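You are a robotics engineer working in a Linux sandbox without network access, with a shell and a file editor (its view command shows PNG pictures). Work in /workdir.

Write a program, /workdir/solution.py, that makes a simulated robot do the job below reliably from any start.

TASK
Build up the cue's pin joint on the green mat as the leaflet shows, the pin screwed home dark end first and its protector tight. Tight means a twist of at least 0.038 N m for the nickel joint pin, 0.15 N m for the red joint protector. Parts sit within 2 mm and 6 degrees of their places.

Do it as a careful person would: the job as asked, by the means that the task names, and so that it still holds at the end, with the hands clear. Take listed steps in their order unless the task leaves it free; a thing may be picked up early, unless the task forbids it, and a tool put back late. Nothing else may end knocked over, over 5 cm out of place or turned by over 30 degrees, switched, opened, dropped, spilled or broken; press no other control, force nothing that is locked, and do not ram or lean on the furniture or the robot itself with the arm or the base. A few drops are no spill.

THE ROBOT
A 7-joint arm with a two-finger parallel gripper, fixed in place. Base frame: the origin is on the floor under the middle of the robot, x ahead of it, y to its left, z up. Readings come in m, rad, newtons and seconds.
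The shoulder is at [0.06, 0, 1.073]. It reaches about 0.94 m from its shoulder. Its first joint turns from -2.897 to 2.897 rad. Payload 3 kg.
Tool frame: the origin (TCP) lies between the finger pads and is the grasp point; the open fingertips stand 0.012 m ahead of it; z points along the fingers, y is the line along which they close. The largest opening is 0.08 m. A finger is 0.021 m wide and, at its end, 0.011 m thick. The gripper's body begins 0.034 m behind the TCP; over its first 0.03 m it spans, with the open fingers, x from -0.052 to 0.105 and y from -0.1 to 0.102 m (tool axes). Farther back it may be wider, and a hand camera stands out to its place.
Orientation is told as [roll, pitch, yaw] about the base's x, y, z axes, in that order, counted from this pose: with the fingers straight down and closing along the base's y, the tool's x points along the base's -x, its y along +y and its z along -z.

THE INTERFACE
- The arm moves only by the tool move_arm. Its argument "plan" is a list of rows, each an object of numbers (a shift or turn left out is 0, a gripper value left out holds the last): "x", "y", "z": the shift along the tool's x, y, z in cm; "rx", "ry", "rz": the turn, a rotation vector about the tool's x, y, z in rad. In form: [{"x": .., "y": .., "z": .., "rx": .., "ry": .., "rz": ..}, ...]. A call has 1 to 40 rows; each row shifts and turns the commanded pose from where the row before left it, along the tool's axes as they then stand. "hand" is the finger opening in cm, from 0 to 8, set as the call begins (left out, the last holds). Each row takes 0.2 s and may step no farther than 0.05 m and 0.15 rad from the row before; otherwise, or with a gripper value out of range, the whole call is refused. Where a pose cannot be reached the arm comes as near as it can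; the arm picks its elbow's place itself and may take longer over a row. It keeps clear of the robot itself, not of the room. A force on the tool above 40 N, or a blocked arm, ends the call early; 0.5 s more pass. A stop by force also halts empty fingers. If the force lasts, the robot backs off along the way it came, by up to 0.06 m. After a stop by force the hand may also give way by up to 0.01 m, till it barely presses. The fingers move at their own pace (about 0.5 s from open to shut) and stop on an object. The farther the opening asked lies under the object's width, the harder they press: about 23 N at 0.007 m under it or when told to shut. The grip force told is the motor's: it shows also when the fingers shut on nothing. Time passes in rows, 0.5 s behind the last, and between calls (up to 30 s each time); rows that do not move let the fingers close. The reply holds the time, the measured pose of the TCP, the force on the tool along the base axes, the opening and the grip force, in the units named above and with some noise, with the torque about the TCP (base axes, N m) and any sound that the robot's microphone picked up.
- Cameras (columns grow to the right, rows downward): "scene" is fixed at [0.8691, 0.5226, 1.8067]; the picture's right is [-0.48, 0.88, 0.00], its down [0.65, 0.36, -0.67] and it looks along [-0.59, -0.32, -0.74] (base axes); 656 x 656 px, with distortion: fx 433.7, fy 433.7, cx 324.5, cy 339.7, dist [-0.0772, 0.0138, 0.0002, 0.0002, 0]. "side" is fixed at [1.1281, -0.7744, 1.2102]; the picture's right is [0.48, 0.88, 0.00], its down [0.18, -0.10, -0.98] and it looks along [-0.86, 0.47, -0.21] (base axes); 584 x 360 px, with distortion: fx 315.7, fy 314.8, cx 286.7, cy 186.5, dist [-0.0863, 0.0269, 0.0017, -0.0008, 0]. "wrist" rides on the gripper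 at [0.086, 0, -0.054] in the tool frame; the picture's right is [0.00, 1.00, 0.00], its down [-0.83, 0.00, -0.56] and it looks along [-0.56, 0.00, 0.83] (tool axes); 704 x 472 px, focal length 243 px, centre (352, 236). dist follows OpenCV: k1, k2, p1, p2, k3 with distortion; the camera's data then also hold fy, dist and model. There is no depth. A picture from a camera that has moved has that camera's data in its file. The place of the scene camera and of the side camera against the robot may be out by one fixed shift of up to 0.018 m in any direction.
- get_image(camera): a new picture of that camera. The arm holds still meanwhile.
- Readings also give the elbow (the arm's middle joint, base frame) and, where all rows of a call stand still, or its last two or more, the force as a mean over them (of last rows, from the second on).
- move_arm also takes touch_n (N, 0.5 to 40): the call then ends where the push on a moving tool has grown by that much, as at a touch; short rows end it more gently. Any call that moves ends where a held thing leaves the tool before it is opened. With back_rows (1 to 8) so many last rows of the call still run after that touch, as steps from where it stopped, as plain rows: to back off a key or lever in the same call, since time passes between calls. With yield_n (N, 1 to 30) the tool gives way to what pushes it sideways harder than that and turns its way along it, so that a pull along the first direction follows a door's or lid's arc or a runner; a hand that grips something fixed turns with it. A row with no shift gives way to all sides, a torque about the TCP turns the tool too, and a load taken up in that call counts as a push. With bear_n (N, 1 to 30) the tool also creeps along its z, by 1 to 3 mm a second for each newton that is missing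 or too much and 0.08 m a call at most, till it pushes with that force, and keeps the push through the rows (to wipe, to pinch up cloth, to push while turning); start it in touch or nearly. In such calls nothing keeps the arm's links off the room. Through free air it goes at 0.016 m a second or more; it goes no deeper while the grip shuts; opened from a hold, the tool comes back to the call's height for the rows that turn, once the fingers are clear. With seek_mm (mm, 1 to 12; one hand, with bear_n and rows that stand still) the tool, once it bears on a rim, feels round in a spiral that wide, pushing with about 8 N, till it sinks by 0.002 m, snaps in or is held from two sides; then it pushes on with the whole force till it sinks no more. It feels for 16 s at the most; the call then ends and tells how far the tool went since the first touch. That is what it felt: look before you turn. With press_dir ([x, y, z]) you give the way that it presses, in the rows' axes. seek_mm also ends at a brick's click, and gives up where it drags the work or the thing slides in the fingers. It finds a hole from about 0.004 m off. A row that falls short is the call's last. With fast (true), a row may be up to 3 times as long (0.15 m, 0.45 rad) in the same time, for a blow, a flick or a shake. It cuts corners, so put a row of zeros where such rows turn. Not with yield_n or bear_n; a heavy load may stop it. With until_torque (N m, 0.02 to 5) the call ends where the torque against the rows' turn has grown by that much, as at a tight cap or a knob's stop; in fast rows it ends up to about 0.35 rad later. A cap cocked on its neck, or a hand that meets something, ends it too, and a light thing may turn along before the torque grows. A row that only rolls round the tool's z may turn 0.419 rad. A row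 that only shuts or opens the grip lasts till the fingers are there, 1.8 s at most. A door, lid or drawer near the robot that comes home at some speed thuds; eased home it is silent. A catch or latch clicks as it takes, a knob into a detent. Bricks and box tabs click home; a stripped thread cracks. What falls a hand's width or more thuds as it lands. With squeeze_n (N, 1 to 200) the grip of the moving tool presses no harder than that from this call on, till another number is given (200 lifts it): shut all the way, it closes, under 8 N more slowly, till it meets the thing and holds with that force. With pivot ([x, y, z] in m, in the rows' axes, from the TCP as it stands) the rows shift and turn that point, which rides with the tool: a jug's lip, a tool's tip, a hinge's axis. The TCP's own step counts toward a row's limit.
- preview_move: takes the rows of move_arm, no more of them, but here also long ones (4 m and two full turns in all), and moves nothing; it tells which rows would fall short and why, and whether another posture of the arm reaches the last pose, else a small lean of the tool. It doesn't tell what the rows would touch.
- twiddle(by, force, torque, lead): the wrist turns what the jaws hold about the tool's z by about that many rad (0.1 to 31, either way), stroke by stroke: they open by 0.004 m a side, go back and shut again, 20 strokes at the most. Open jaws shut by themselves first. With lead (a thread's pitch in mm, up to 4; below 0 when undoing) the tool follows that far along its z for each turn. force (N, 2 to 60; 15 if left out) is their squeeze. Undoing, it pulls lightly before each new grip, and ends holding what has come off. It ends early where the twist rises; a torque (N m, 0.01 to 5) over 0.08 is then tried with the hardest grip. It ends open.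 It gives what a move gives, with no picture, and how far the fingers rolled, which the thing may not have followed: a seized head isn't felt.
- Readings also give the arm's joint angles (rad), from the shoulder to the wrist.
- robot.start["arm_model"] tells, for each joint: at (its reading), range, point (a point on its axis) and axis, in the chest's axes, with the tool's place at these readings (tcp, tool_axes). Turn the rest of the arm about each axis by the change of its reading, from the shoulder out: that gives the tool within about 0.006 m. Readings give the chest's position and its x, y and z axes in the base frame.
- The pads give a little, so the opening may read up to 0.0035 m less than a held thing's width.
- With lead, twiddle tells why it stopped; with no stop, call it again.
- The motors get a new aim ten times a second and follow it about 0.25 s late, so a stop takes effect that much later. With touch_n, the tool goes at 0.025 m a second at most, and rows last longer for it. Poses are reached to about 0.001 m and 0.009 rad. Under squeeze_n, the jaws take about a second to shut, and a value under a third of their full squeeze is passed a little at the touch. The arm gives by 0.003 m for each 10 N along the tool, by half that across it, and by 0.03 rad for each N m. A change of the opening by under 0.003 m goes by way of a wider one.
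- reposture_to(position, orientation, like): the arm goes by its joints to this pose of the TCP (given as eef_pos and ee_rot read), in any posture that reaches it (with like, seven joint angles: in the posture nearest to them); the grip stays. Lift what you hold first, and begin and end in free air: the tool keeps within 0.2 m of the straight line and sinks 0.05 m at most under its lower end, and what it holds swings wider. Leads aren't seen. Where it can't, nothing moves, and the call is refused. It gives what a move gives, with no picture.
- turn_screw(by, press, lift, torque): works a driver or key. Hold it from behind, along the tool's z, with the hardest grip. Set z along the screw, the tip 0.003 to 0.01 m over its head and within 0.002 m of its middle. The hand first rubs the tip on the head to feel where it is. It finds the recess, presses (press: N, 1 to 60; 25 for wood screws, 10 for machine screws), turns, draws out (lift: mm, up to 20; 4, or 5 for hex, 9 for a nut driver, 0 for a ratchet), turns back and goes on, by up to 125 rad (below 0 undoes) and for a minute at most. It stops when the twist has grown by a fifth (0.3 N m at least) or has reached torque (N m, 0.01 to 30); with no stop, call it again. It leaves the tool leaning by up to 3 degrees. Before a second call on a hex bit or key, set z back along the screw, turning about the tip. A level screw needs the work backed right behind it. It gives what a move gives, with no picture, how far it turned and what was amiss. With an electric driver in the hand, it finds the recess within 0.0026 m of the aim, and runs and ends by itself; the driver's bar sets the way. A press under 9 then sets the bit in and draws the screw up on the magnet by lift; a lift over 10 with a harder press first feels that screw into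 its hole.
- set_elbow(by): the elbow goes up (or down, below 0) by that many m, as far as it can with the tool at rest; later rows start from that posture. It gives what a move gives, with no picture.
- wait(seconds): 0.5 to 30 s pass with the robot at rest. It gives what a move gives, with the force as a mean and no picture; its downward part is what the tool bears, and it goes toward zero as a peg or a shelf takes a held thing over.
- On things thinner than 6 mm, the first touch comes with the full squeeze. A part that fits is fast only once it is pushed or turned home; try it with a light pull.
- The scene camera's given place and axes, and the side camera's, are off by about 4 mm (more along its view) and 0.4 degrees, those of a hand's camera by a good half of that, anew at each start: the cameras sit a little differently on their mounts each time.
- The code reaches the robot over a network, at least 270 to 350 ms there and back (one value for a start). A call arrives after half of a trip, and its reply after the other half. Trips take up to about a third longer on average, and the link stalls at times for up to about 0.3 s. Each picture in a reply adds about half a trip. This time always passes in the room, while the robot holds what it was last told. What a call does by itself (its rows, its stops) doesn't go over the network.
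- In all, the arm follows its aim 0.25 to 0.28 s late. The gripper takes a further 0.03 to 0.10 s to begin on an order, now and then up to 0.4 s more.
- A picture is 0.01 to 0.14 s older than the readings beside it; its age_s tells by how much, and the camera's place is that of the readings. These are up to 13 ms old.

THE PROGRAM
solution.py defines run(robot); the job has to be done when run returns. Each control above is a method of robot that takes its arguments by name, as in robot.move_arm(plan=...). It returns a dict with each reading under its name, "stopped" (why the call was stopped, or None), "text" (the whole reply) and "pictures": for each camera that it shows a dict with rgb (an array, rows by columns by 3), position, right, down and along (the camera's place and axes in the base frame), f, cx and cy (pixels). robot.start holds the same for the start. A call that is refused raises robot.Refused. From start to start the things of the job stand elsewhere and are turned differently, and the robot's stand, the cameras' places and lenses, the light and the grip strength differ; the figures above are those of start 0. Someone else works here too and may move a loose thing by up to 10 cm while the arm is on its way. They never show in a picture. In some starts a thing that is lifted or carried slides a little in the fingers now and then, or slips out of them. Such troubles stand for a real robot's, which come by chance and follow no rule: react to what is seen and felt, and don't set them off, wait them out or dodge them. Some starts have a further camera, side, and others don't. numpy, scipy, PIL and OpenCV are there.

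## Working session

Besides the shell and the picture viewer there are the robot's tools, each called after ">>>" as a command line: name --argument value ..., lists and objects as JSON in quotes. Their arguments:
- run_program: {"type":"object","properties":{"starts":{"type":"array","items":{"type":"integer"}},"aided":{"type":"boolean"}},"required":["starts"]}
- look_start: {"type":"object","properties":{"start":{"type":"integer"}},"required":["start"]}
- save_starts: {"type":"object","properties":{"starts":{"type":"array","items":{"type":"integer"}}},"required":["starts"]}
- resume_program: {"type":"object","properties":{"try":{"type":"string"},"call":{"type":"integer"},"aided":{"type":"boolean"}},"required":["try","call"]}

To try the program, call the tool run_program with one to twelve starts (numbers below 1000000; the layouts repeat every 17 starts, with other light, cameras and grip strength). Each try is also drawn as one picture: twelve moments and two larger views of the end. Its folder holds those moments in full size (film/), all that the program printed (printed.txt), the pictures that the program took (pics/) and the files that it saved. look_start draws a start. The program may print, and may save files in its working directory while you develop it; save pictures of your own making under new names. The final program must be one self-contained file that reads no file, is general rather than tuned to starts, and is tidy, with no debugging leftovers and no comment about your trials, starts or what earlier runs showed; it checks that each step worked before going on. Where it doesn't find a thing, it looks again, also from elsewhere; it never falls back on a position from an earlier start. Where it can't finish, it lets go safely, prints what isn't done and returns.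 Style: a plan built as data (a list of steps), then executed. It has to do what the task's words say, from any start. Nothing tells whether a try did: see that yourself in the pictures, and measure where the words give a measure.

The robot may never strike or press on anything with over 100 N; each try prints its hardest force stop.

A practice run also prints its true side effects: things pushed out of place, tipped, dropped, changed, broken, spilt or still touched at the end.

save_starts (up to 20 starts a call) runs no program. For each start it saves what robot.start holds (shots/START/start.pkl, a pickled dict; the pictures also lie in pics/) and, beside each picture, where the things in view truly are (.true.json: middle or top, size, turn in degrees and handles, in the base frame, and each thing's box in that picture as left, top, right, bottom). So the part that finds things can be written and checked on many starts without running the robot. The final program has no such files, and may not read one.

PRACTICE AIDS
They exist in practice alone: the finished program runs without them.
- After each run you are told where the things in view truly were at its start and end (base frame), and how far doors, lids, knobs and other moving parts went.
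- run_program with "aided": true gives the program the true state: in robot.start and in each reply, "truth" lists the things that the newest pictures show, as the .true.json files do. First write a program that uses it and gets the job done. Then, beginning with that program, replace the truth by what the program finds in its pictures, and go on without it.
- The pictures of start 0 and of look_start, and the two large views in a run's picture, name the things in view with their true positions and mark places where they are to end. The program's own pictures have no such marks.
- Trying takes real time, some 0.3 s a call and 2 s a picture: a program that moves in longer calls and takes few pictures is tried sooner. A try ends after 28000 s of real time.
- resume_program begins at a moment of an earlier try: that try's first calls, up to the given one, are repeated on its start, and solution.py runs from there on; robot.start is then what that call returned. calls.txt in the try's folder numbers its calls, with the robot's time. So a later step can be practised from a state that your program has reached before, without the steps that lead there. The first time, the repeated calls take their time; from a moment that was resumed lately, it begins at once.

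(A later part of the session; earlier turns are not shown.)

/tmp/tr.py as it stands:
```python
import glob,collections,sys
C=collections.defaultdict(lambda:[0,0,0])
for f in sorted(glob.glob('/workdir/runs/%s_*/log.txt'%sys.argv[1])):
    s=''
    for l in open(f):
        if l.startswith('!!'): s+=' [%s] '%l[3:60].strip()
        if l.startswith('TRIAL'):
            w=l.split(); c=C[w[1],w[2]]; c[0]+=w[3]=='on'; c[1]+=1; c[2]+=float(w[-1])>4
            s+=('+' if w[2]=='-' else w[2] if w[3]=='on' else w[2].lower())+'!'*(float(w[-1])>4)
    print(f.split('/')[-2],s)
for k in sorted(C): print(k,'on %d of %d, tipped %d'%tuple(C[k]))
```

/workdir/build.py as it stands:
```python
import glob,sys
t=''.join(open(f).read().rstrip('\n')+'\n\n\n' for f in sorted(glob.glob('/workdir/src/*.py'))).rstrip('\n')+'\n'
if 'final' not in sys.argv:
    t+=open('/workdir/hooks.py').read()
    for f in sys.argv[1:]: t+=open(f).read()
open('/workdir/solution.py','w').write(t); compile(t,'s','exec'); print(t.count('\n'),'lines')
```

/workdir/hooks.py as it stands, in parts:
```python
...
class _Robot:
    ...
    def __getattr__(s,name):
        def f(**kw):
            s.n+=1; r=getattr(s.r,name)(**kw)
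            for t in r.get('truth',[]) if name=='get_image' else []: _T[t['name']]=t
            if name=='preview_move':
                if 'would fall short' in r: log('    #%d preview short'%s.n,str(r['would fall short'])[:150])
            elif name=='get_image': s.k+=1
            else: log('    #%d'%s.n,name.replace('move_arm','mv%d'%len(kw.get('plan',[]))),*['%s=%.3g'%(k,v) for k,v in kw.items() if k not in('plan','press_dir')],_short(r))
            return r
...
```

```bash
cd /workdir && sed -i "s/if k not in('plan','press_dir')/if k not in('plan','press_dir','pivot')/" hooks.py && python build.py off.py; grep -v '^    #' runs/038_start99/log.txt | cut -c1-200 | head -40
```

```text
1831 lines
STEP find the green mat real 0 cpu 1
STEP find the parts real 12 cpu 5
SURVEY pic 12 station [190.4 653.7 739.9] cue [189.7 653.4 739.9] board [   0.  -150.3   -0. ] mount [ 86.8   2.9 -54.4]
  WHERE
   red [358.6 581.4 763.9] tilt 0 sc 0.73 err [-0.4  0.4 -0.1] ttilt 0 ['0.73', '0.73', '0.46', '0.46']
   cream [ 22.7 417.2 747.9] tilt 0 sc 0.64 err [ 0.7  0.2 -0.1] ttilt 0 ['0.64', '0.47', '0.46', '0.44']
   purple [320.4 419.5 742.9] tilt 0 sc 0.62 err [ 0.4  0.5 -0.1] ttilt 0 ['0.62', '0.62', '0.37', '0.31']
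   black [ 38.7 437.1 741.9] tilt 0 sc 0.68 err [ 0.7  0.1 -0.1] ttilt 0 ['0.68', '0.68', '0.68', '0.30']
   brass [232.9 674.3 769.2] tilt 0 sc 0.34 err [ -8.1 207.3  20.2] ttilt 45 ['0.34', '0.30', '0.30', '0.29']
   nickel [270.5 503.4 786.9] tilt 0 sc 0.47 err [-0.5  0.4 -1.1] ttilt 0 ['0.47']
STEP t real 143 cpu 45
  CLOSE pic 14 brass [234.5 674.8 769.2] tilt 0 sc 0.28 err [ -6.5 207.8  20.2] ttilt 45 rating 0.28
  CLOSE pic 16 brass [380.  725.1 741.9] tilt 0 sc 0.24 err [139.  258.1  -7.1] ttilt 45 rating 0.24
!! t: the brass joint ring is not to be seen
STEP let go real 173 cpu 47
STEP t real 174 cpu 47
SURVEY pic 21 station [190.4 653.7 739.9] cue [189.7 653.4 739.9] board [  -0.2 -149.8   -0. ] mount [ 86.8   2.9 -54.4]
  WHERE
   red [358.9 581.8 763.9] tilt 0 sc 0.73 err [-0.1  0.8 -0.1] ttilt 0 ['0.73', '0.73', '0.46', '0.46']
   cream [ 22.6 417.8 747.9] tilt 0 sc 0.63 err [ 0.6  0.8 -0.1] ttilt 0 ['0.63', '0.46', '0.46', '0.45']
   purple [321.  420.8 742.9] tilt 0 sc 0.64 err [ 1.   1.8 -0.1] ttilt 0 ['0.64', '0.64', '0.64', '0.31']
   black [ 38.6 437.7 741.9] tilt 0 sc 0.65 err [ 0.6  0.7 -0.1] ttilt 0 ['0.65', '0.65', '0.65', '0.28']
   brass [242.4 467.6 747.2] tilt 22 sc 0.44 err [ 1.4  0.6 -1.8] ttilt 45 ['0.41', '0.35', '0.33', '0.31']
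   nickel [271.5 504.  786.9] tilt 0 sc 0.46 err [ 0.5  1.  -1.1] ttilt 0 ['0.46']
  CLOSE pic 24 brass [241.3 467.8 749.4] tilt 29 sc 0.55 err [0.3 0.8 0.4] ttilt 45 rating 0.52
  POSE [241.8 462.4 758.6]  yaw 0.47 lean 29 w 30 low 1 cost 4.3 room 5.0
  ONE pic 25 brass [241.4 465.8 749.4] tilt 29 sc 0.59 err [ 0.4 -1.2  0.4] ttilt 45 moved [ 0.1 -2.  -0. ]
  DOWN 3.0
  HELD [-0.3  0.  10.7] pitch -0.0
  ONE pic 26 brass [191.4 653.2 879.5] tilt 0 sc 0.44 err [1.4 1.2 2.5] ttilt 13 moved [ 1.7 -0.6  0. ]
  ONE pic 26 brass [189.8 652.6 876.4] tilt 0 sc 0.33 err [-0.2  0.6 -0.6] ttilt 13 moved [ 0.  -1.2 -3.1]
  HELD [ 0.7 -0.  10.7] pitch 0.0
  TRUE in hand [ 1.5 -1.  13.6] tilt 13 centre [0.19, 0.652, 0.877]
  SINK 2 over rest 4.4
  SINK 2 over rest 15.4
  MISS pic 27 [-5.1  0.2] held [7.  0.  5.8]
TRIAL brass B miss d1 4.6 d 4.6 side 0.1 tilt 12
  SETDOWN [-142.7  -11.9   15.6] yaw -2.53
  CLOSE pic 29 brass [ 40.  637.8 741.9] tilt 0 sc 0.80 err [ 0.  -0.2 -0.1] ttilt 0 rating 0.80
  POSE [ 40.  637.8 752.3]  yaw 0.36 lean -0 w 37 low 1 cost 2.4 room 5.0
```

>>> run_program --starts '[93,86,90,94]' --aided true

```text
start 93: the program ran to its end; ended at 3206 s after 1305 calls; force stops 0; side effects: none; picture: runs/039_start93/film.png
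truly, at the start (base frame, m): black joint ring middle [0.514, 0.475, 0.742], turned 139.0 degrees; purple stitch ring middle [0.284, 0.486, 0.743], turned -111.0 degrees; brass joint ring middle [0.509, 0.499, 0.742], turned -72.0 degrees; cream joint collar middle [0.433, 0.492, 0.748], turned 87.0 degrees; nickel joint pin middle [0.422, 0.566, 0.788], turned -2.0 degrees; red joint protector middle [0.456, 0.725, 0.764], turned 143.0 degrees
truly, at the end (base frame, m): black joint ring middle [0.514, 0.475, 0.742], turned 139.0 degrees; purple stitch ring middle [0.284, 0.486, 0.743], turned -111.0 degrees; brass joint ring middle [0.202, 0.693, 0.742], turned 143.0 degrees; cream joint collar middle [0.482, 0.653, 0.748], turned 113.0 degrees; nickel joint pin middle [0.423, 0.567, 0.788], turned -4.0 degrees; red joint protector middle [0.456, 0.725, 0.764], turned 143.0 degrees; joint parts board middle [0.342, 0.57, 0.755], turned -2.0 degrees; screw-in bumper middle [0.66, 0.683, 0.875], turned 0.0 degrees; cream butt cap middle [0.66, 0.683, 0.872], turned 0.0 degrees; red trim ring middle [0.66, 0.683, 0.858], turned 0.0 degrees; black stitch ring middle [0.66, 0.683, 0.853], turned 0.0 degrees; cracked sleeve middle [0.66, 0.683, 0.818], turned 0.0 degrees; sleeve middle [0.765, 0.558, 0.772], turned 0.0 degrees; blue chalk box middle [0.09, 0.578, 0.751], turned 8.0 degrees; green tip tin middle [0.09, 0.673, 0.748], turned -6.0 degrees; pin joint leaflet middle [0.277, 0.952, 0.873], turned 5.0 degrees
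truly, parts that move: white mailer right inner wall turns from 90 (shut) to 0 (open) degrees: 0 at the start, 0 to 0 on the way, 0 at the end; white mailer right wall top turns from 90 (shut) to 0 (open) degrees: 0 at the start, 0 to 0 on the way, 0 at the end; white mailer right outer wall turns from 90 (shut) to 0 (open) degrees: -0 at the start, -0 to -0 on the way, -0 at the end; white mailer right front ear turns from 90 (shut) to 0 (open) degrees: -0 at the start, -0 to -0 on the way, -0 at the end; white mailer right back ear turns from 90 (shut) to 0 (open) degrees: 0 at the start, 0 to 0 on the way, 0 at the end; white mailer right lid wing turns from 90 (shut) to 0 (open) degrees: 0 at the start, 0 to 0 on the way, 0 at the end; white mailer front wall turns from 90 (shut) to 0 (open) degrees: 0 at the start, 0 to 0 on the way, 0 at the end; white mailer back wall turns from 90 (shut) to 0 (open) degrees: -0 at the start, -0 to -0 on the way, -0 at the end
t: a move was stopped (stopped in row 4: the held thing left the tool; the commanded pose is now the measured one)
The pin joint is built.

start 86: the program ran to its end; ended at 2490 s after 1026 calls; force stops 0; side effects: none; picture: runs/039_start86/film.png
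truly, at the start (base frame, m): black joint ring middle [0.566, 0.457, 0.742], turned 154.0 degrees; purple stitch ring middle [0.283, 0.503, 0.743], turned 176.0 degrees; brass joint ring middle [0.509, 0.461, 0.747], turned -161.0 degrees; cream joint collar middle [0.542, 0.393, 0.758], turned 104.0 degrees; nickel joint pin middle [0.502, 0.42, 0.788], turned -6.0 degrees; red joint protector middle [0.218, 0.466, 0.764], turned 60.0 degrees; blue chalk box middle [0.14, 0.478, 0.751], turned 8.0 degrees; white mailer right inner wall middle [0.038, 0.5, 0.741], turned to 0.0 degrees (shut 90.0, open 0.0); white mailer right front ear middle [-0.038, 0.417, 0.741], turned to -0.0 degrees (shut 90.0, open 0.0); white mailer right wall top middle [0.005, 0.5, 0.741], turned to 0.0 degrees (shut 90.0, open 0.0); white mailer right outer wall middle [-0.028, 0.5, 0.741], turned to -0.0 degrees (shut 90.0, open 0.0); green tip tin middle [0.14, 0.573, 0.748], turned -6.0 degrees; white mailer front wall middle [-0.145, 0.416, 0.741], turned to 0.0 degrees (shut 90.0, open 0.0); white mailer right back ear middle [-0.038, 0.583, 0.741], turned to 0.0 degrees (shut 90.0, open 0.0); white mailer middle [-0.145, 0.5, 0.741], turned 0.0 degrees
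truly, at the end (base frame, m): black joint ring middle [0.566, 0.457, 0.742], turned 154.0 degrees; purple stitch ring middle [0.283, 0.503, 0.743], turned 176.0 degrees; brass joint ring middle [0.529, 0.554, 0.742], turned -128.0 degrees; cream joint collar middle [0.249, 0.592, 0.748], turned 103.0 degrees; nickel joint pin middle [0.501, 0.418, 0.788], turned 0.0 degrees; red joint protector middle [0.218, 0.466, 0.764], turned 60.0 degrees; joint parts board middle [0.421, 0.427, 0.755], turned -6.0 degrees; screw-in bumper middle [0.71, 0.583, 0.875], turned 0.0 degrees; cream butt cap middle [0.71, 0.583, 0.872], turned 0.0 degrees; cracked sleeve middle [0.71, 0.583, 0.818], turned 0.0 degrees; sleeve middle [0.815, 0.458, 0.772], turned 0.0 degrees; blue chalk box middle [0.14, 0.478, 0.751], turned 8.0 degrees; green tip tin middle [0.14, 0.573, 0.748], turned -6.0 degrees; scrap tray middle [0.85, 0.613, 0.754], turned 0.0 degrees; pin joint leaflet middle [0.34, 0.818, 0.873], turned -5.0 degrees
truly, parts that move: white mailer right inner wall turns from 90 (shut) to 0 (open) degrees: 0 at the start, 0 to 0 on the way, 0 at the end; white mailer right front ear turns from 90 (shut) to 0 (open) degrees: -0 at the start, -0 to -0 on the way, -0 at the end; white mailer right wall top turns from 90 (shut) to 0 (open) degrees: 0 at the start, 0 to 0 on the way, 0 at the end; white mailer right outer wall turns from 90 (shut) to 0 (open) degrees: -0 at the start, -0 to -0 on the way, -0 at the end; white mailer front wall turns from 90 (shut) to 0 (open) degrees: 0 at the start, 0 to 0 on the way, 0 at the end; white mailer right back ear turns from 90 (shut) to 0 (open) degrees: 0 at the start, 0 to 0 on the way, 0 at the end; white mailer right lid wing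 turns from 90 (shut) to 0 (open) degrees: 0 at the start, 0 to 0 on the way, 0 at the end; white mailer back wall turns from 90 (shut) to 0 (open) degrees: -0 at the start, -0 to -0 on the way, -0 at the end
The pin joint is built.

start 90: the program ran to its end; ended at 2383 s after 986 calls; force stops 0; side effects: none; picture: runs/039_start90/film.png
truly, at the start (base frame, m): black joint ring middle [0.202, 0.533, 0.742], turned 24.0 degrees; purple stitch ring middle [0.508, 0.553, 0.743], turned 41.0 degrees; brass joint ring middle [0.293, 0.448, 0.742], turned 118.0 degrees; cream joint collar middle [0.306, 0.584, 0.748], turned 36.0 degrees; nickel joint pin middle [0.458, 0.507, 0.788], turned -2.0 degrees; red joint protector middle [0.478, 0.71, 0.764], turned -87.0 degrees; joint parts board middle [0.377, 0.509, 0.755], turned -2.0 degrees; blue chalk box middle [0.14, 0.528, 0.751], turned 8.0 degrees
truly, at the end (base frame, m): black joint ring middle [0.202, 0.533, 0.742], turned 24.0 degrees; purple stitch ring middle [0.508, 0.553, 0.743], turned 41.0 degrees; brass joint ring middle [0.25, 0.641, 0.742], turned 127.0 degrees; cream joint collar middle [0.532, 0.626, 0.748], turned 37.0 degrees; nickel joint pin middle [0.39, 0.653, 0.833], turned 8.0 degrees; red joint protector middle [0.478, 0.71, 0.764], turned -87.0 degrees; joint parts board middle [0.377, 0.509, 0.755], turned -1.0 degrees; green tip tin middle [0.14, 0.623, 0.748], turned -6.0 degrees; blue chalk box middle [0.14, 0.528, 0.751], turned 8.0 degrees; pin joint leaflet middle [0.313, 0.951, 0.873], turned -3.0 degrees; white mailer right inner wall middle [0.038, 0.55, 0.741], turned to 0.0 degrees (shut 90.0, open 0.0); screw-in bumper middle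 [0.71, 0.633, 0.875], turned 0.0 degrees; cream butt cap middle [0.71, 0.633, 0.872], turned 0.0 degrees; red trim ring middle [0.71, 0.633, 0.858], turned 0.0 degrees; black stitch ring middle [0.71, 0.633, 0.853], turned 0.0 degrees; cracked sleeve middle [0.71, 0.633, 0.818], turned 0.0 degrees
truly, parts that move: white mailer right inner wall turns from 90 (shut) to 0 (open) degrees: 0 at the start, 0 to 0 on the way, 0 at the end; white mailer right wall top turns from 90 (shut) to 0 (open) degrees: 0 at the start, 0 to 0 on the way, 0 at the end; white mailer right outer wall turns from 90 (shut) to 0 (open) degrees: -0 at the start, -0 to -0 on the way, -0 at the end; white mailer right front ear turns from 90 (shut) to 0 (open) degrees: -0 at the start, -0 to -0 on the way, -0 at the end; white mailer right back ear turns from 90 (shut) to 0 (open) degrees: 0 at the start, 0 to 0 on the way, 0 at the end; white mailer right lid wing turns from 90 (shut) to 0 (open) degrees: 0 at the start, 0 to 0 on the way, 0 at the end; white mailer front wall turns from 90 (shut) to 0 (open) degrees: 0 at the start, 0 to 0 on the way, 0 at the end; white mailer back wall turns from 90 (shut) to 0 (open) degrees: -0 at the start, -0 to -0 on the way, -0 at the end
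t: a move was stopped (stopped in row 3: the held thing left the tool; the commanded pose is now the measured one)
t: the nickel joint pin is not to be seen
Not done: t

start 94: the program ran to its end; ended at 2317 s after 943 calls; force stops 0; side effects: none; picture: runs/039_start94/film.png
truly, at the start (base frame, m): black joint ring middle [0.136, 0.51, 0.742], turned -132.0 degrees; purple stitch ring middle [0.232, 0.664, 0.743], turned 151.0 degrees; brass joint ring middle [0.146, 0.665, 0.742], turned 147.0 degrees; cream joint collar middle [0.45, 0.667, 0.748], turned -84.0 degrees; nickel joint pin middle [0.39, 0.585, 0.788], turned -4.0 degrees; red joint protector middle [0.258, 0.508, 0.764], turned -90.0 degrees; white mailer right front ear middle [-0.138, 0.567, 0.741], turned to -0.0 degrees (shut 90.0, open 0.0); blue chalk box middle [0.04, 0.628, 0.751], turned 8.0 degrees; white mailer right inner wall middle [-0.062, 0.65, 0.741], turned to 0.0 degrees (shut 90.0, open 0.0); white mailer front wall middle [-0.245, 0.566, 0.741], turned to 0.0 degrees (shut 90.0, open 0.0); white mailer right wall top middle [-0.095, 0.65, 0.741], turned to 0.0 degrees (shut 90.0, open 0.0); white mailer right outer wall middle [-0.128, 0.65, 0.741], turned to -0.0 degrees (shut 90.0, open 0.0); white mailer middle [-0.245, 0.65, 0.741], turned 0.0 degrees; green tip tin middle [0.04, 0.723, 0.748], turned -6.0 degrees
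truly, at the end (base frame, m): purple stitch ring middle [0.232, 0.664, 0.743], turned 151.0 degrees; brass joint ring middle [0.151, 0.743, 0.742], turned 143.0 degrees; cream joint collar middle [0.411, 0.704, 0.748], turned -88.0 degrees; nickel joint pin middle [0.39, 0.586, 0.788], turned -5.0 degrees; red joint protector middle [0.258, 0.508, 0.764], turned -90.0 degrees; joint parts board middle [0.309, 0.592, 0.755], turned -4.0 degrees; screw-in bumper middle [0.61, 0.733, 0.875], turned 0.0 degrees; cream butt cap middle [0.61, 0.733, 0.872], turned 0.0 degrees; red trim ring middle [0.61, 0.733, 0.858], turned 0.0 degrees; black stitch ring middle [0.61, 0.733, 0.853], turned 0.0 degrees; cracked sleeve middle [0.61, 0.733, 0.818], turned 0.0 degrees; sleeve middle [0.715, 0.608, 0.772], turned 0.0 degrees; pin joint leaflet middle [0.226, 0.932, 0.873], turned 18.0 degrees; blue chalk box middle [0.04, 0.628, 0.751], turned 8.0 degrees; green tip tin middle [0.04, 0.723, 0.748], turned -6.0 degrees; scrap tray middle [0.75, 0.763, 0.754], turned 0.0 degrees
truly, parts that move: white mailer right front ear turns from 90 (shut) to 0 (open) degrees: -0 at the start, -0 to -0 on the way, -0 at the end; white mailer right inner wall turns from 90 (shut) to 0 (open) degrees: 0 at the start, 0 to 0 on the way, 0 at the end; white mailer front wall turns from 90 (shut) to 0 (open) degrees: 0 at the start, 0 to 0 on the way, 0 at the end; white mailer right wall top turns from 90 (shut) to 0 (open) degrees: 0 at the start, 0 to 0 on the way, 0 at the end; white mailer right outer wall turns from 90 (shut) to 0 (open) degrees: -0 at the start, -0 to -0 on the way, -0 at the end; white mailer right back ear turns from 90 (shut) to 0 (open) degrees: 0 at the start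, 0 to 0 on the way, 0 at the end; white mailer right lid wing turns from 90 (shut) to 0 (open) degrees: 0 at the start, 0 to 0 on the way, 0 at the end; white mailer back wall turns from 90 (shut) to 0 (open) degrees: -0 at the start, -0 to -0 on the way, -0 at the end
The pin joint is built.
```

```bash
cd /workdir && python /tmp/tr.py 039
```

```text
039_start86 +CDab!cDaBC+AB+++B+++Bc+ABCDa+++a+CdA+++a+cDAB++++C+AB+++B+D++C+AB+++b++A+C+ABCD++C+Abcd+++DA [The pin joint is built.] 
039_start90 b+D++c+aBcDA++D++CDAbc++bCD+BCDAB++aBCDabcDABC++BCDaB+DaBC+A+CD+++DA+C+a+C+a+CD++C++BC++BCD [t: a move was stopped (stopped in row 3: the held thing l]  [t: the nickel joint pin is not to be seen]  [Not done: t] 
039_start93 +CDA+cDaBC+a+++++cDabcDA++d+Bc [t: a move was stopped (stopped in row 4: the held thing l] B++A+c+a+CDABCDaBc+ab+Da++D++C+aBcDab!CdaBcD++++aBCDab+DAB+DA+CDaBc++B+DAb++A++D++cDABCDABCda [The pin joint is built.] 
039_start94 bc+A+cDa++D+BCD++CDabcD+++DA++D++CD+BC+A+CD+b++ab++AbCDaB+D+BCD+Bc+Ab+d+BcDaB+d+B+D++c+a+c+a [The pin joint is built.] 
('brass', '-') on 72 of 72, tipped 0
('brass', 'A') on 15 of 35, tipped 0
('brass', 'B') on 18 of 28, tipped 2
('brass', 'C') on 19 of 37, tipped 0
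('brass', 'D') on 31 of 34, tipped 0
('cream', '-') on 39 of 39, tipped 0
('cream', 'A') on 8 of 15, tipped 0
('cream', 'B') on 14 of 18, tipped 0
('cream', 'C') on 10 of 12, tipped 0
('cream', 'D') on 12 of 12, tipped 0
('nickel', '-') on 38 of 38, tipped 0
('nickel', 'A') on 8 of 14, tipped 0
('nickel', 'B') on 9 of 13, tipped 0
('nickel', 'C') on 11 of 16, tipped 0
('nickel', 'D') on 10 of 14, tipped 0
```

```bash
cd /workdir && ls && wc -l src/*.py && cat src/h_job.py
```

```text
build.py
data
dev.py
dev_collect.py
drop.py
drop2.py
exp1.py
exp2.py
exp3.py
geo.py
hooks.py
leaflets.pkl
lib0.py
mont.py
mount.pkl
off.py
pics
poses.pkl
runs
shots
slid.py
solution.py
src
start0
stations.pkl
sub.py
summ.py
tq.py
v
   98 src/a_head.py
  171 src/b_view.py
  141 src/c_shapes.py
  141 src/d_scene.py
  216 src/e_parts.py
  203 src/f_arm.py
  188 src/g_grasp.py
  558 src/h_job.py
 1716 total
# --------------------------------------------------------------------------
# The job
# --------------------------------------------------------------------------

@dataclass(frozen=True)
class Fit:
    """Heights of a part's foot over the bench: where it meets the cue, where it comes to rest, where it belongs."""
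    meets: float
    rests: float
    home: float
    torque: float = 0.0


THREAD_PITCH, THREAD_TRAVEL = 2.54, 10.2 * MM
PIN_HOME = 44 * MM
FITS = {
    BLACK: Fit(CUE_HEIGHT, SHOULDER_HEIGHT, SHOULDER_HEIGHT),
    PURPLE: Fit(CUE_HEIGHT, SHOULDER_HEIGHT + 4 * MM, SHOULDER_HEIGHT + 4 * MM),
    BRASS: Fit(CUE_HEIGHT, SHOULDER_HEIGHT + 10 * MM, SHOULDER_HEIGHT + 10 * MM),
    COLLAR: Fit(CUE_HEIGHT, SHOULDER_HEIGHT + 14 * MM, SHOULDER_HEIGHT + 14 * MM),
    PIN: Fit(CUE_HEIGHT, PIN_HOME + THREAD_TRAVEL, PIN_HOME, 0.06),
    PROTECTOR: Fit(PIN_HOME + PIN.length + 2 * MM, CUE_HEIGHT + 1 * MM + THREAD_TRAVEL, CUE_HEIGHT + 1 * MM, 0.21),
}

# The least change of tone that shows a tube on the cue, and the least score of a screwed part standing there.
CHANGED, STANDING_SCORE = 0.125, 0.33

# Camera places (x, y, height) and yaws in the station's frame, counted from its y axis.
SURVEY = [((0.16, 0.0, 0.26), 2.1), ((0.13, -0.25, 0.25), 0.25), ((0.0, -0.17, 0.25), 0.0),
          ((-0.13, -0.25, 0.25), -0.25), ((-0.16, 0.0, 0.26), -2.0)]

# Offsets, along and across the camera's view, at which a part is offered to the cue, in rounds.
OFFERS = MM * np.array([[(0.7, 0), (0, 0), (0, 0), (-1, 0), (1, 0)],
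                        [(0, 0), (-2, 0), (2, 0), (0, 1), (0, -1)],
                        [(0, 0), (-3, 0), (3, 0), (-4.5, 0), (4.5, 0)]])


class Job:
    """The steps of the job, and what they know between them."""

    def __init__(self, robot):
        self.arm = Arm(robot)
        self.start_pictures = robot.start["pictures"]
        self.station = self.bench = self.tone = self.cue = None
        self.surveys = self.checks = 0
        self.candidates = {}
        self.fitted = []
        self.tried = {}
        self.grasp = self.held = None
        self.cue_view = self.screw_height = None

    # ---- getting about

    def on_cue(self, height):
        return self.cue + height * UP

    def cruise_height(self, pose):
        """A height at which the hand, so turned, and what it holds pass over everything."""
        points = hand_points(FULL_OPENING)
        if self.held:
            points = np.concatenate([points, self.held.skin()])
        on_cue = [shape for shape in self.tried if not (self.held and shape is self.held.shape)]
        tallest = max([0.09] + [FITS[shape].rests + shape.length for shape in on_cue])
        lean = np.hypot(*pose.axes[:2, 2])
        return self.station.origin[2] + max(tallest + 0.02 - np.min(points @ pose.axes[2]), 0.13 + 0.04 * lean)

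    def drawn_in(self, pose, far_edge):
        """A pose moved, if need be, over the mat and well into the arm's reach."""
        place = self.station.to_world(np.clip(self.station.to_local(pose.origin),
                                              (-0.15, -0.26, 0), (0.15, far_edge, 1)))
        ray = (place - SHOULDER) * [1, 1, 0]
        return Frame(place - unit(ray) * max(0.0, np.linalg.norm(ray) - 0.76), pose.axes)

    def way_to(self, goal):
        """Poses that lead up and across to above a goal, turning only over the middle of the mat."""
        ends = self.arm.aim, goal
        height = max(map(self.cruise_height, ends))
        way = [pose.at_height(max(height, pose.origin[2])) for pose in ends]
        if np.linalg.norm(rotation_between(ends[0].axes, goal.axes)) > 0.3:
            leaning = min(-pose.axes[2, 2] for pose in ends) < 0.9
            way[1:1] = [self.drawn_in(pose, -0.08 if leaning else 0.0) for pose in way]
        return way

    def reachable(self, goal):
        return self.arm.can_reach(*self.way_to(goal), goal)

    def travel(self, goal):
        self.arm.go(*self.way_to(goal))
        self.approach(goal)

    def approach(self, goal):
        """Go straight to a pose, gently, with nothing to be touched on the way."""
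        if np.linalg.norm(goal.origin - self.arm.aim.origin) > 2 * MM and self.arm.feel_toward(goal, 3, 4 * MM):
            raise Trouble("the hand met something on its way down")

    def rise(self):
        aim = self.arm.aim
        self.arm.go(aim.at_height(max(self.cruise_height(aim), aim.origin[2])), step=0.012)

    def room_about(self, place, shape, with_cue):
        things = self.bench.others(shape)
        if with_cue:
            things += [self.as_fitted(SHAFT, CLAMP.height), self.as_fitted(TENON, SHOULDER_HEIGHT)]
            things += [self.as_fitted(fitted, FITS[fitted].home) for fitted in self.fitted]
        return Room(self.bench, things, place)

    def as_fitted(self, shape, foot_height):
        return Thing(shape, self.on_cue(foot_height + shape.length / 2), UP)

    # ---- looking

    def look(self):
        view, hand = self.arm.look()
        if self.tone is not None:
            view.balance(self.tone)
        return view, hand

    def look_from(self, camera, yaw):
        axes = hand_axes(yaw)
        pose = self.drawn_in(Frame(camera - axes @ self.arm.mount.origin, axes), 0.0)
        self.arm.go(*self.way_to(pose), pose.at_height(max(pose.origin[2], self.cruise_height(pose))))
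        return self.look()[0]

    def look_round(self, point, turns):
        """Close views of a point on the bench from several sides."""
        above = np.append(point[:2], self.station.origin[2] + 0.19)
        yaws = bearing_of(point) + np.array(turns)
        return [self.look_from(above - 0.11 * heading(yaw), yaw) for yaw in yaws]

    def find_work_place(self):
        """Find the mat and the clamp from high up, first where the start's pictures show the mat."""
        start = self.arm.pose
        height = start.origin[2] - 0.3
        guesses = [rough_mat(View(picture), height) for picture in self.start_pictures.values()]
        targets = [guess[0] for guess in guesses if guess][:1]
        targets += [SHOULDER * [1, 1, 0] + 0.55 * heading(bearing_of(start.origin) + swing) + (height + 0.12) * UP
                    for swing in (0.0, 0.8, 1.6, 0.8, 0.0, -0.8, -1.6)]
        for _ in range(10):
            if not targets:
                break
            target = targets.pop(0)
            yaw = bearing_of(target)
            over = Frame(target - 0.09 * heading(yaw), hand_axes(yaw)).at_height(max(start.origin[2], target[2] + 0.33))
            pictures = []
            for side in (-0.07, 0.0, 0.07):
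                self.arm.go(over.shifted(side * over.axes[:, 1]))
                pictures.append(self.arm.shoot())
            views = [View(picture) for picture in pictures]
            rough = rough_mat(views[1], height)
            self.station = rough and find_station(views, *rough)
            if self.station:
                return self.arm.calibrate(pictures)
            if rough and np.linalg.norm(rough[0] - target) > 0.05:
                targets.insert(0, rough[0])
        raise Trouble("the green mat with the clamp is not to be seen")

    def survey(self):
        """Look over the mat from five sides, each time from other places, and find the board and the loose parts."""
        self.arm.set_fingers(FULL_OPENING)
        self.tone = None
        aside = 0.035 * heading(2.4 * self.surveys) * (self.surveys > 0)
        self.surveys += 1
        views = [self.look_from(self.station.to_world(camera + aside), self.station.yaw + np.pi / 2 + yaw)
                 for camera, yaw in SURVEY]
        if self.cue_view is None:
            self.station = refine_station(views, self.station, 2 * MM)
        self.tone = mat_tone(views, self.station)
        for view in views:
            view.balance(self.tone)
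        if self.cue_view is None:
            self.locate_cue(views)
        board = find_board(views[1:] + views[:1], self.station)
        if board is None:
            raise Trouble("the parts board is not to be seen")
        self.bench = Bench(self.station, board, leaflet_foot(views, self.station))
        round_places = self.bench.round_places(views, 12)
        self.candidates = {}
        for shape in (PROTECTOR, COLLAR, PURPLE, BLACK, BRASS, PIN):
            if shape not in self.fitted:
                self.candidates[shape] = self.bench.candidates(views, shape, round_places)
                self.bench.parts.update({shape: thing for thing in self.candidates[shape][:1]})

    def locate_cue(self, views):
        self.cue = find_cue(views + self.look_round(self.station.origin, (-0.6, 1.4, 0.4)), self.station)
        self.station = self.station.at_height(self.cue[2])
        self.cue_view = self.look_at_cue()

    def sides_of(self, thing):
        """Turns from which to look at a part: at its ends and its side, or from two new sides if it is upright."""
        if tilt_of(thing.axis) < 0.01:
            return np.array([-0.5, 1.1]) + (1.1, 0.0, -1.1, 2.0)[self.surveys % 4]
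        end_on = (np.arctan2(thing.axis[1], thing.axis[0]) - bearing_of(thing.centre) + 2.36) % np.pi - 2.36
        return np.clip(end_on + np.arange(3) * np.pi / 2, -1.9, 3.4)

    def inspect(self, shape):
        """Look closely at what the survey took for a part, and return the part."""
        if shape not in self.candidates:
            self.survey()
        candidates = self.candidates.pop(shape)
        best = max(map(self.bench.rating, candidates), default=0.0)
        for thing in candidates:
            if self.bench.rating(thing) < max(best - 0.1, 0.3):
                break
            views = self.look_round(thing.centre, self.sides_of(thing))
            thing = self.bench.settle(views, thing)
            if self.bench.rating(thing) > (FOUND_SCORE if shape is PIN else SURE_SCORE):
                self.bench.parts[shape] = foot_first(views, thing)
                return self.bench.parts[shape]
        raise Trouble(f"the {shape.name} is not to be seen")

    def cue_shift(self, view):
        """How far from its known place a view shows the cue."""
        things = [self.as_fitted(shape, FITS[shape].home).reshaped(CLOSE_UP[shape])
                  for shape in self.fitted if shape not in SCREWED][-2:]
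        things += [self.as_fitted(SHAFT, CLAMP.height)]
        things += [self.as_fitted(TENON, SHOULDER_HEIGHT)] * (COLLAR not in self.fitted)
        edges = [tube_edges(thing.shape, thing.centre[None], thing.axis[None], view.camera.origin) for thing in things]
        edges.append(placed_edges(CLAMP.edges(3 * MM), np.append(self.cue, self.station.yaw)[None]))
        points, steps = (np.concatenate(both, 1) for both in zip(*edges))
        return fit_edges([view], lambda shifts, _: (points + shifts[:, None], steps),
                         np.zeros(3), [1.5 * MM, 1.5 * MM, 1 * MM])[0]

    def look_at_cue(self):
        """A view of the cue, always from the same place, with its camera set right by the cue."""
        view, = self.look_round(self.cue, [0.4])
        view.camera = view.camera.shifted(-self.cue_shift(view))
        return view

    def sees_screw(self, shape, height):
        """Whether a screwed part stands on the cue, near a height; notes how high its foot is."""
        self.checks += 1
        self.arm.set_fingers(FULL_OPENING)
        views = self.look_round(self.cue, np.array([-0.6, 0.2, 1.0]) + 0.2 * (self.checks % 3))
        seen = refit(views, self.as_fitted(shape, height), [0.5 * MM, 0.5 * MM, 5 * MM, 0, 0], blurs=(2.0, 1.0, 0))
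        self.screw_height = seen.foot[2] - self.cue[2]
        return seen.score > STANDING_SCORE

    def has_arrived(self, shape):
        """Whether a part is seen at rest on the cue: a tube shows by the change where it belongs."""
        fit = FITS[shape]
        if shape in SCREWED:
            return self.sees_screw(shape, fit.rests) and self.screw_height < fit.rests + THREAD_TRAVEL
        view = self.look_at_cue()
        angles = bearing_of(self.cue) + 0.4 + np.pi + np.linspace(-1.5, 1.5, 25)
        wall = [self.on_cue(fit.home + level) + 9.7 * MM * heading(angle)
                for level, angle in product(np.arange(shape.length, 3 * MM, -4 * MM), angles)]
        change, exposure = (view.read(view.tone, points)[0] - self.cue_view.read(self.cue_view.tone, points)[0]
                            for points in (wall, self.station.to_world(CLAMP.top_points(6 * MM))))
        if np.mean(np.linalg.norm((change - np.median(exposure, 0)) * [0.4, 1, 1], axis=-1)) < CHANGED:
            return False
        self.cue_view = view
        return True

    # ---- handling

    def check_hold(self):
        if not self.arm.holds(self.grasp.width):
            raise Trouble(f"the {self.held.shape.name} has slipped out")

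    def holds_sideways(self):
        """Whether the hand has to lean far over to bring the held part upright."""
        return tilt_of(self.held.axis) > 0.7

    def tried_at(self, thing):
        """The grasps already tried on a part where it now is."""
        return [grasp for grasp in self.tried.setdefault(thing.shape, [])
                if np.linalg.norm(grasp.pose.origin - thing.centre) < 0.025]

    def choose_grasp(self, thing):
        """The best way to take a part, preferring one not yet tried, or None."""
        grasps = [*grasps_for(thing, self.bench), *grasps_for(thing, self.bench, makeshift=True)]
        for grasp, other in product(grasps, self.tried_at(thing)):
            grasp.cost += 4 * MM * (np.linalg.norm(rotation_between(grasp.pose.axes, other.pose.axes)) < 0.3)
        return self.room_about(thing.centre, thing.shape, with_cue=True).best(grasps, self.reachable)

    def choose_slide(self, thing):
        """A way to lay the shut fingertips on a part, and a shift that takes it into the open."""
        room = self.room_about(thing.centre, thing.shape, with_cue=True)
        for press, shift in product(room.ranked(presses_for(thing))[:40], room.free_slides(thing)):
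            room_at_end = room.clearance(replace(press, pose=press.pose.shifted(shift)))
            if room_at_end >= min(room.clearance(press), 3 * MM) and self.reachable(press.pose):
                return press, shift
        raise Trouble(f"the hand has no room at the {thing.shape.name}")

    def slide_out(self, thing):
        """Draw a cornered part over the mat with the fingertips."""
        press, shift = self.choose_slide(thing)
        self.tried[thing.shape].append(press)
        self.arm.set_fingers(0.0)
        self.travel(press.pose.shifted(6 * MM * UP))
        if not self.arm.feel_toward(press.pose.shifted(-3 * MM * UP), 1.5, 0.35 * MM):
            raise Trouble(f"the {thing.shape.name} is no longer where it was")
        self.arm.press(4, 4)
        self.arm.press(4, 30, shift)
        self.rise()
        self.arm.set_fingers(FULL_OPENING)

    def pick(self, thing, grasp):
        """Take a part. A last look on the way down may be blocked, so it counts only at the first try there."""
        shape, first_try = thing.shape, not self.tried_at(thing)
        self.tried[shape].append(grasp)
        self.arm.set_fingers(grasp.opening)
        self.travel(grasp.pose.shifted(0.03 * UP))
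        if first_try:
            seen = refit([self.look()[0]], thing, [2 * MM, 2 * MM, 0, 0, 0])
            if seen.score < FOUND_SCORE - 0.05 or np.linalg.norm(seen.centre - thing.centre) > 4 * MM:
                raise Trouble(f"the {shape.name} is no longer where it was")
        self.approach(grasp.pose.shifted(4 * MM * grasp.low * UP))
        if grasp.low and not self.arm.touch_down(grasp.pose):
            raise Trouble(f"the fingertips do not get down beside the {shape.name}")
        self.arm.set_fingers(0.0)
        if not self.arm.holds(grasp.width):
            self.arm.set_fingers(grasp.opening)
            raise Trouble(f"the fingers did not get the {shape.name}")
        self.grasp, self.held = grasp, centred(thing.within(grasp.pose))
        if shape not in SCREWED and self.held.axis[2] > 0:
            self.held.axis = -self.held.axis
        self.draw_from_under(thing)
        self.rise()
        del self.bench.parts[shape]

    def draw_from_under(self, thing):
        """Slide a held part clear of any other that rests on it."""
        for other in self.bench.others(thing.shape):
            offset = other.centre - thing.centre
            overlap = thing.shape.radius + other.shape.radius - np.hypot(*offset[:2])
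            if overlap > 1 * MM and offset[2] > 2 * MM:
                self.arm.feel_toward(self.arm.aim.shifted(-unit(offset * [1, 1, 0]) * (overlap + 4 * MM)), 4, 1 * MM)

    def better_place(self):
        """A pose in which to put the held part on the mat so that it can be taken well, else the one it came from."""
        for spot in free_spots(self.bench)[:24:4]:
            room = self.room_about(spot, self.held.shape, with_cue=True)
            poses = [resting_pose(self.held, self.grasp.width, turn(yaw * UP) @ self.grasp.pose.axes, spot)
                     for yaw in np.arange(12) * np.pi / 6]
            for option in room.ranked(replace(self.grasp, pose=pose, cost=awkwardness(pose)) for pose in poses):
                thing = self.held.out_of(option.pose)
                if (not thing.lying or room.ranked(grasps_for(thing, self.bench))) and self.reachable(option.pose):
                    return option.pose
        return self.grasp.pose

    def set_down(self):
        """Put the held part on a free spot of the mat; the pin goes back into its holder if it came from there."""
        thing = self.held.out_of(self.grasp.pose)
        pose = self.grasp.pose if thing.shape is PIN and not thing.lying else self.better_place()
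        self.arm.go(*self.way_to(pose))
        if not self.arm.feel_toward(pose.shifted(4 * MM * UP), 3, 4 * MM):
            self.arm.touch_down(pose)
        self.expect(self.held.out_of(pose))
        self.release(self.grasp.opening)

    def expect(self, thing):
        """Note where a part that the hand has moved should come to rest."""
        axis = unit(thing.axis * [1, 1, 0]) if thing.lying else UP
        self.candidates[thing.shape] = [Thing(thing.shape, self.bench.grounded(thing.shape, thing.centre, axis), axis, 1)]

    def fetch(self, shape):
        """Get a part into the fingers, moving it into the open first where it cannot be taken well."""
        for _ in range(4):
            thing = self.inspect(shape)
            grasp = self.choose_grasp(thing)
            slides = not thing.lying and shape not in SCREWED
            if slides and (grasp is None or len(self.tried_at(thing)) == 3):
                self.slide_out(thing)
                continue
            if grasp is None:
                raise Trouble(f"the hand has no room at the {shape.name}")
            self.pick(thing, grasp)
            if not grasp.makeshift:
                return
            self.set_down()
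        raise Trouble(f"the {shape.name} cannot be taken well")

    def release(self, opening):
        self.arm.set_fingers(opening)
        self.grasp = self.held = None
        self.rise()

    def measure_held(self):
        """See how the held part sits in the fingers, its axis being upright."""
        view, hand = self.look()
        self.check_hold()
        locate = held_from_side if self.holds_sideways() else held_from_above
        self.held = centred(locate(view, self.held.out_of(hand)).within(hand))

    def learn_from_miss(self):
        """With the held part resting on the cue's end, see where the hand and the part truly are."""
        view, hand = self.look()
        held = self.held.out_of(hand)
        view.hide(replace(held, shape=replace(held.shape, radius=held.shape.radius + 2 * MM)).skin())
        shift = np.clip(self.cue_shift(view), -3 * MM, 3 * MM)
        ray = unit(held.foot - view.camera.origin)
        gap = self.cue[2] + shift[2] + FITS[held.shape].meets - held.foot[2]
        slide = np.clip(gap * ray[2] / (ray[2] ** 2 + 0.03), -12 * MM, 12 * MM)
        self.held = centred(replace(held, centre=held.centre + slide * ray).within(hand))
        self.arm.aim = hand.shifted(-shift)

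    def foot_height(self):
        return self.held.out_of(self.arm.pose).foot[2] - self.cue[2]

    def sink(self, force, rests, yield_n):
        """Let the held part go down under a light push for as long as it will."""
        while True:
            before = self.foot_height()
            self.arm.press(force, 10, yield_n=yield_n)
            self.check_hold()
            if self.foot_height() > before - 1.5 * MM or self.foot_height() < rests + 1 * MM:
                return

    def bring_over_cue(self, yaw):
        """Bring the held part upright to just above the cue. An early touch tells how far it has slid down."""
        meets = FITS[self.held.shape].meets
        for _ in range(2):
            gripped = self.held
            self.arm.go(*self.way_to(upright_pose(gripped, yaw, self.on_cue(meets + 0.03))))
            self.measure_held()
            if not self.arm.feel_toward(upright_pose(self.held, yaw, self.on_cue(meets + 0.012)), 3, 2 * MM):
                return
            slide = (gripped.out_of(self.arm.pose).foot - self.on_cue(meets))[2]
            self.held = replace(gripped, centre=gripped.centre - slide * gripped.axis)
        raise Trouble(f"the {self.held.shape.name} meets something above the cue")

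    def offer(self, yaw, offset):
        """Offer the held part to the cue at an offset; tells whether it went on."""
        fit = FITS[self.held.shape]
        pose = upright_pose(self.held, yaw, self.on_cue(fit.meets) + turn(yaw * UP) @ np.append(offset, 0.0))
        self.arm.go(pose.at_height(self.arm.aim.origin[2]))
        self.arm.feel_toward(pose.shifted(-9 * MM * UP), 1.5, 1.5 * MM)
        self.sink(2, fit.rests, 1)
        depth = fit.meets - self.foot_height()
        if depth > 7 * MM and self.foot_height() > fit.rests - 5 * MM:
            return True
        if depth < 7 * MM and not self.holds_sideways():
            self.learn_from_miss()
        self.arm.go(self.arm.aim.shifted((7 * MM + max(0.0, depth)) * UP), step=0.004)
        return False

    def insert(self):
        """Bring the held part to the cue and let it down as far as it goes without turning."""
        shape = self.held.shape
        fit, opening = FITS[shape], 2 * shape.radius + 10 * MM
        seat = self.on_cue(fit.rests)
        poses = [upright_pose(self.held, yaw, seat) for yaw in self.station.yaw + np.arange(24) * np.pi / 12]
        room = self.room_about(seat, shape, with_cue=False)
        best = room.best([Grasp(pose, 0.0, opening, awkwardness(pose)) for pose in poses], self.reachable)
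        if best is None:
            raise Trouble("the hand has no room at the cue")
        yaw = best.pose.yaw
        askew = shape.thin and tilt_of(self.held.out_of(self.grasp.pose).axis) > 0.1
        for offsets in OFFERS[:1] if askew else OFFERS:
            self.bring_over_cue(yaw)
            if any(self.offer(yaw, offset) for offset in offsets):
                break
        else:
            raise Trouble(f"the {shape.name} does not go on")
        for force in (2, 4, 8):
            if self.foot_height() > fit.rests + 2 * MM:
                self.sink(force, fit.rests, 1.5)
        if self.foot_height() > fit.rests + 6 * MM:
            raise Trouble(f"the {shape.name} sticks")
        self.release(opening)

    def put_on(self, shape):
        """Take a part to the cue, unless it got there at an earlier attempt, and see that it is on."""
        if not (self.tried.get(shape) and self.has_arrived(shape)):
            self.fetch(shape)
            self.insert()
            if not self.has_arrived(shape):
                raise Trouble(f"the {shape.name} is not seen on the cue")
        self.fitted.append(shape)
        self.bench.parts.pop(shape, None)

    def take_hold(self, shape):
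        """Grip a screwed part on the cue from above, letting it centre the hand."""
        foot = np.clip(self.screw_height, FITS[shape].home, FITS[shape].rests)
        spot = self.on_cue(foot + shape.length / 2 + (28 * MM if shape is PIN else 3 * MM))
        self.arm.set_fingers(2 * shape.radius + 16 * MM)
        self.travel(Frame(spot, hand_axes(bearing_of(spot) + YAW_MIDDLE)))
        self.arm.call("move_arm", plan=[{}] * 10, hand=0, yield_n=1.5)
        if not self.arm.holds(2 * shape.radius):
            raise Trouble(f"the fingers did not get the {shape.name}")

    def confirm_home(self, shape):
        self.arm.set_fingers(2 * shape.radius + 16 * MM)
        self.rise()
        home = FITS[shape].home
        if not self.sees_screw(shape, home + 2 * MM) or self.screw_height > home + THREAD_TRAVEL / 2:
            raise Trouble(f"the {shape.name} is not seen to be home")

    def screw_home(self, shape):
        self.take_hold(shape)
        for _ in range(3):
            if self.arm.call("twiddle", by=15, force=15, torque=FITS[shape].torque, lead=THREAD_PITCH):
                break
        self.confirm_home(shape)

    def tighten(self, shape):
        """Turn a part that is home until the wrist feels the twist, so slowly that the stop does not swing it back."""
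        self.take_hold(shape)
        stops = [self.arm.call("move_arm", plan=[{"rz": 0.005}] * 40, until_torque=margin * FITS[shape].torque)
                 for margin in (1.0, 1.5, 1.5)]
        self.confirm_home(shape)
        if not any("torque" in stop for stop in stops if stop):
            raise Trouble(f"the {shape.name} does not take the twist")

    def withdraw(self):
        clear = self.drawn_in(self.arm.aim, -0.12)
        self.arm.go(*self.way_to(clear.at_height(self.station.origin[2] + 0.25)))

    def let_go(self):
        """Put down what the hand holds, lift the empty hand and forget where the parts were."""
        self.candidates = {}
        if self.held and self.arm.holds(self.grasp.width):
            self.rise()
            self.set_down()
        elif self.station:
            self.release(self.arm.opening + 10 * MM * (self.arm.opening < 0.03))


PLAN = [
    ("find the green mat", Job.find_work_place),
    ("find the parts", Job.survey),
    ("put on the black joint ring", Job.put_on, BLACK),
    ("put on the purple stitch ring", Job.put_on, PURPLE),
    ("put on the brass joint ring", Job.put_on, BRASS),
    ("put on the cream collar", Job.put_on, COLLAR),
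    ("put in the pin, dark end first", Job.put_on, PIN),
    ("screw the pin home", Job.screw_home, PIN),
    ("tighten the pin", Job.tighten, PIN),
    ("put on the protector", Job.put_on, PROTECTOR),
    ("screw the protector home", Job.screw_home, PROTECTOR),
    ("tighten the protector", Job.tighten, PROTECTOR),
    ("take the hand away", Job.withdraw),
]
ATTEMPTS = 7


def attempt(robot, label, action, *arguments):
    """Run an action; tells whether it worked."""
    try:
        action(*arguments)
    except (Trouble, robot.Refused, ValueError) as trouble:
        print(f"{label}: {trouble}")
        return False
    return True


def run(robot):
    job = Job(robot)
    for number, (label, action, *arguments) in enumerate(PLAN):
        for _ in range(ATTEMPTS):
            if attempt(robot, label, action, job, *arguments):
                break
            any(attempt(robot, "let go", job.let_go) for _ in range(3))
        else:
            print("Not done: " + "; ".join(step[0] for step in PLAN[number:]))
            return
    print("The pin joint is built.")
```

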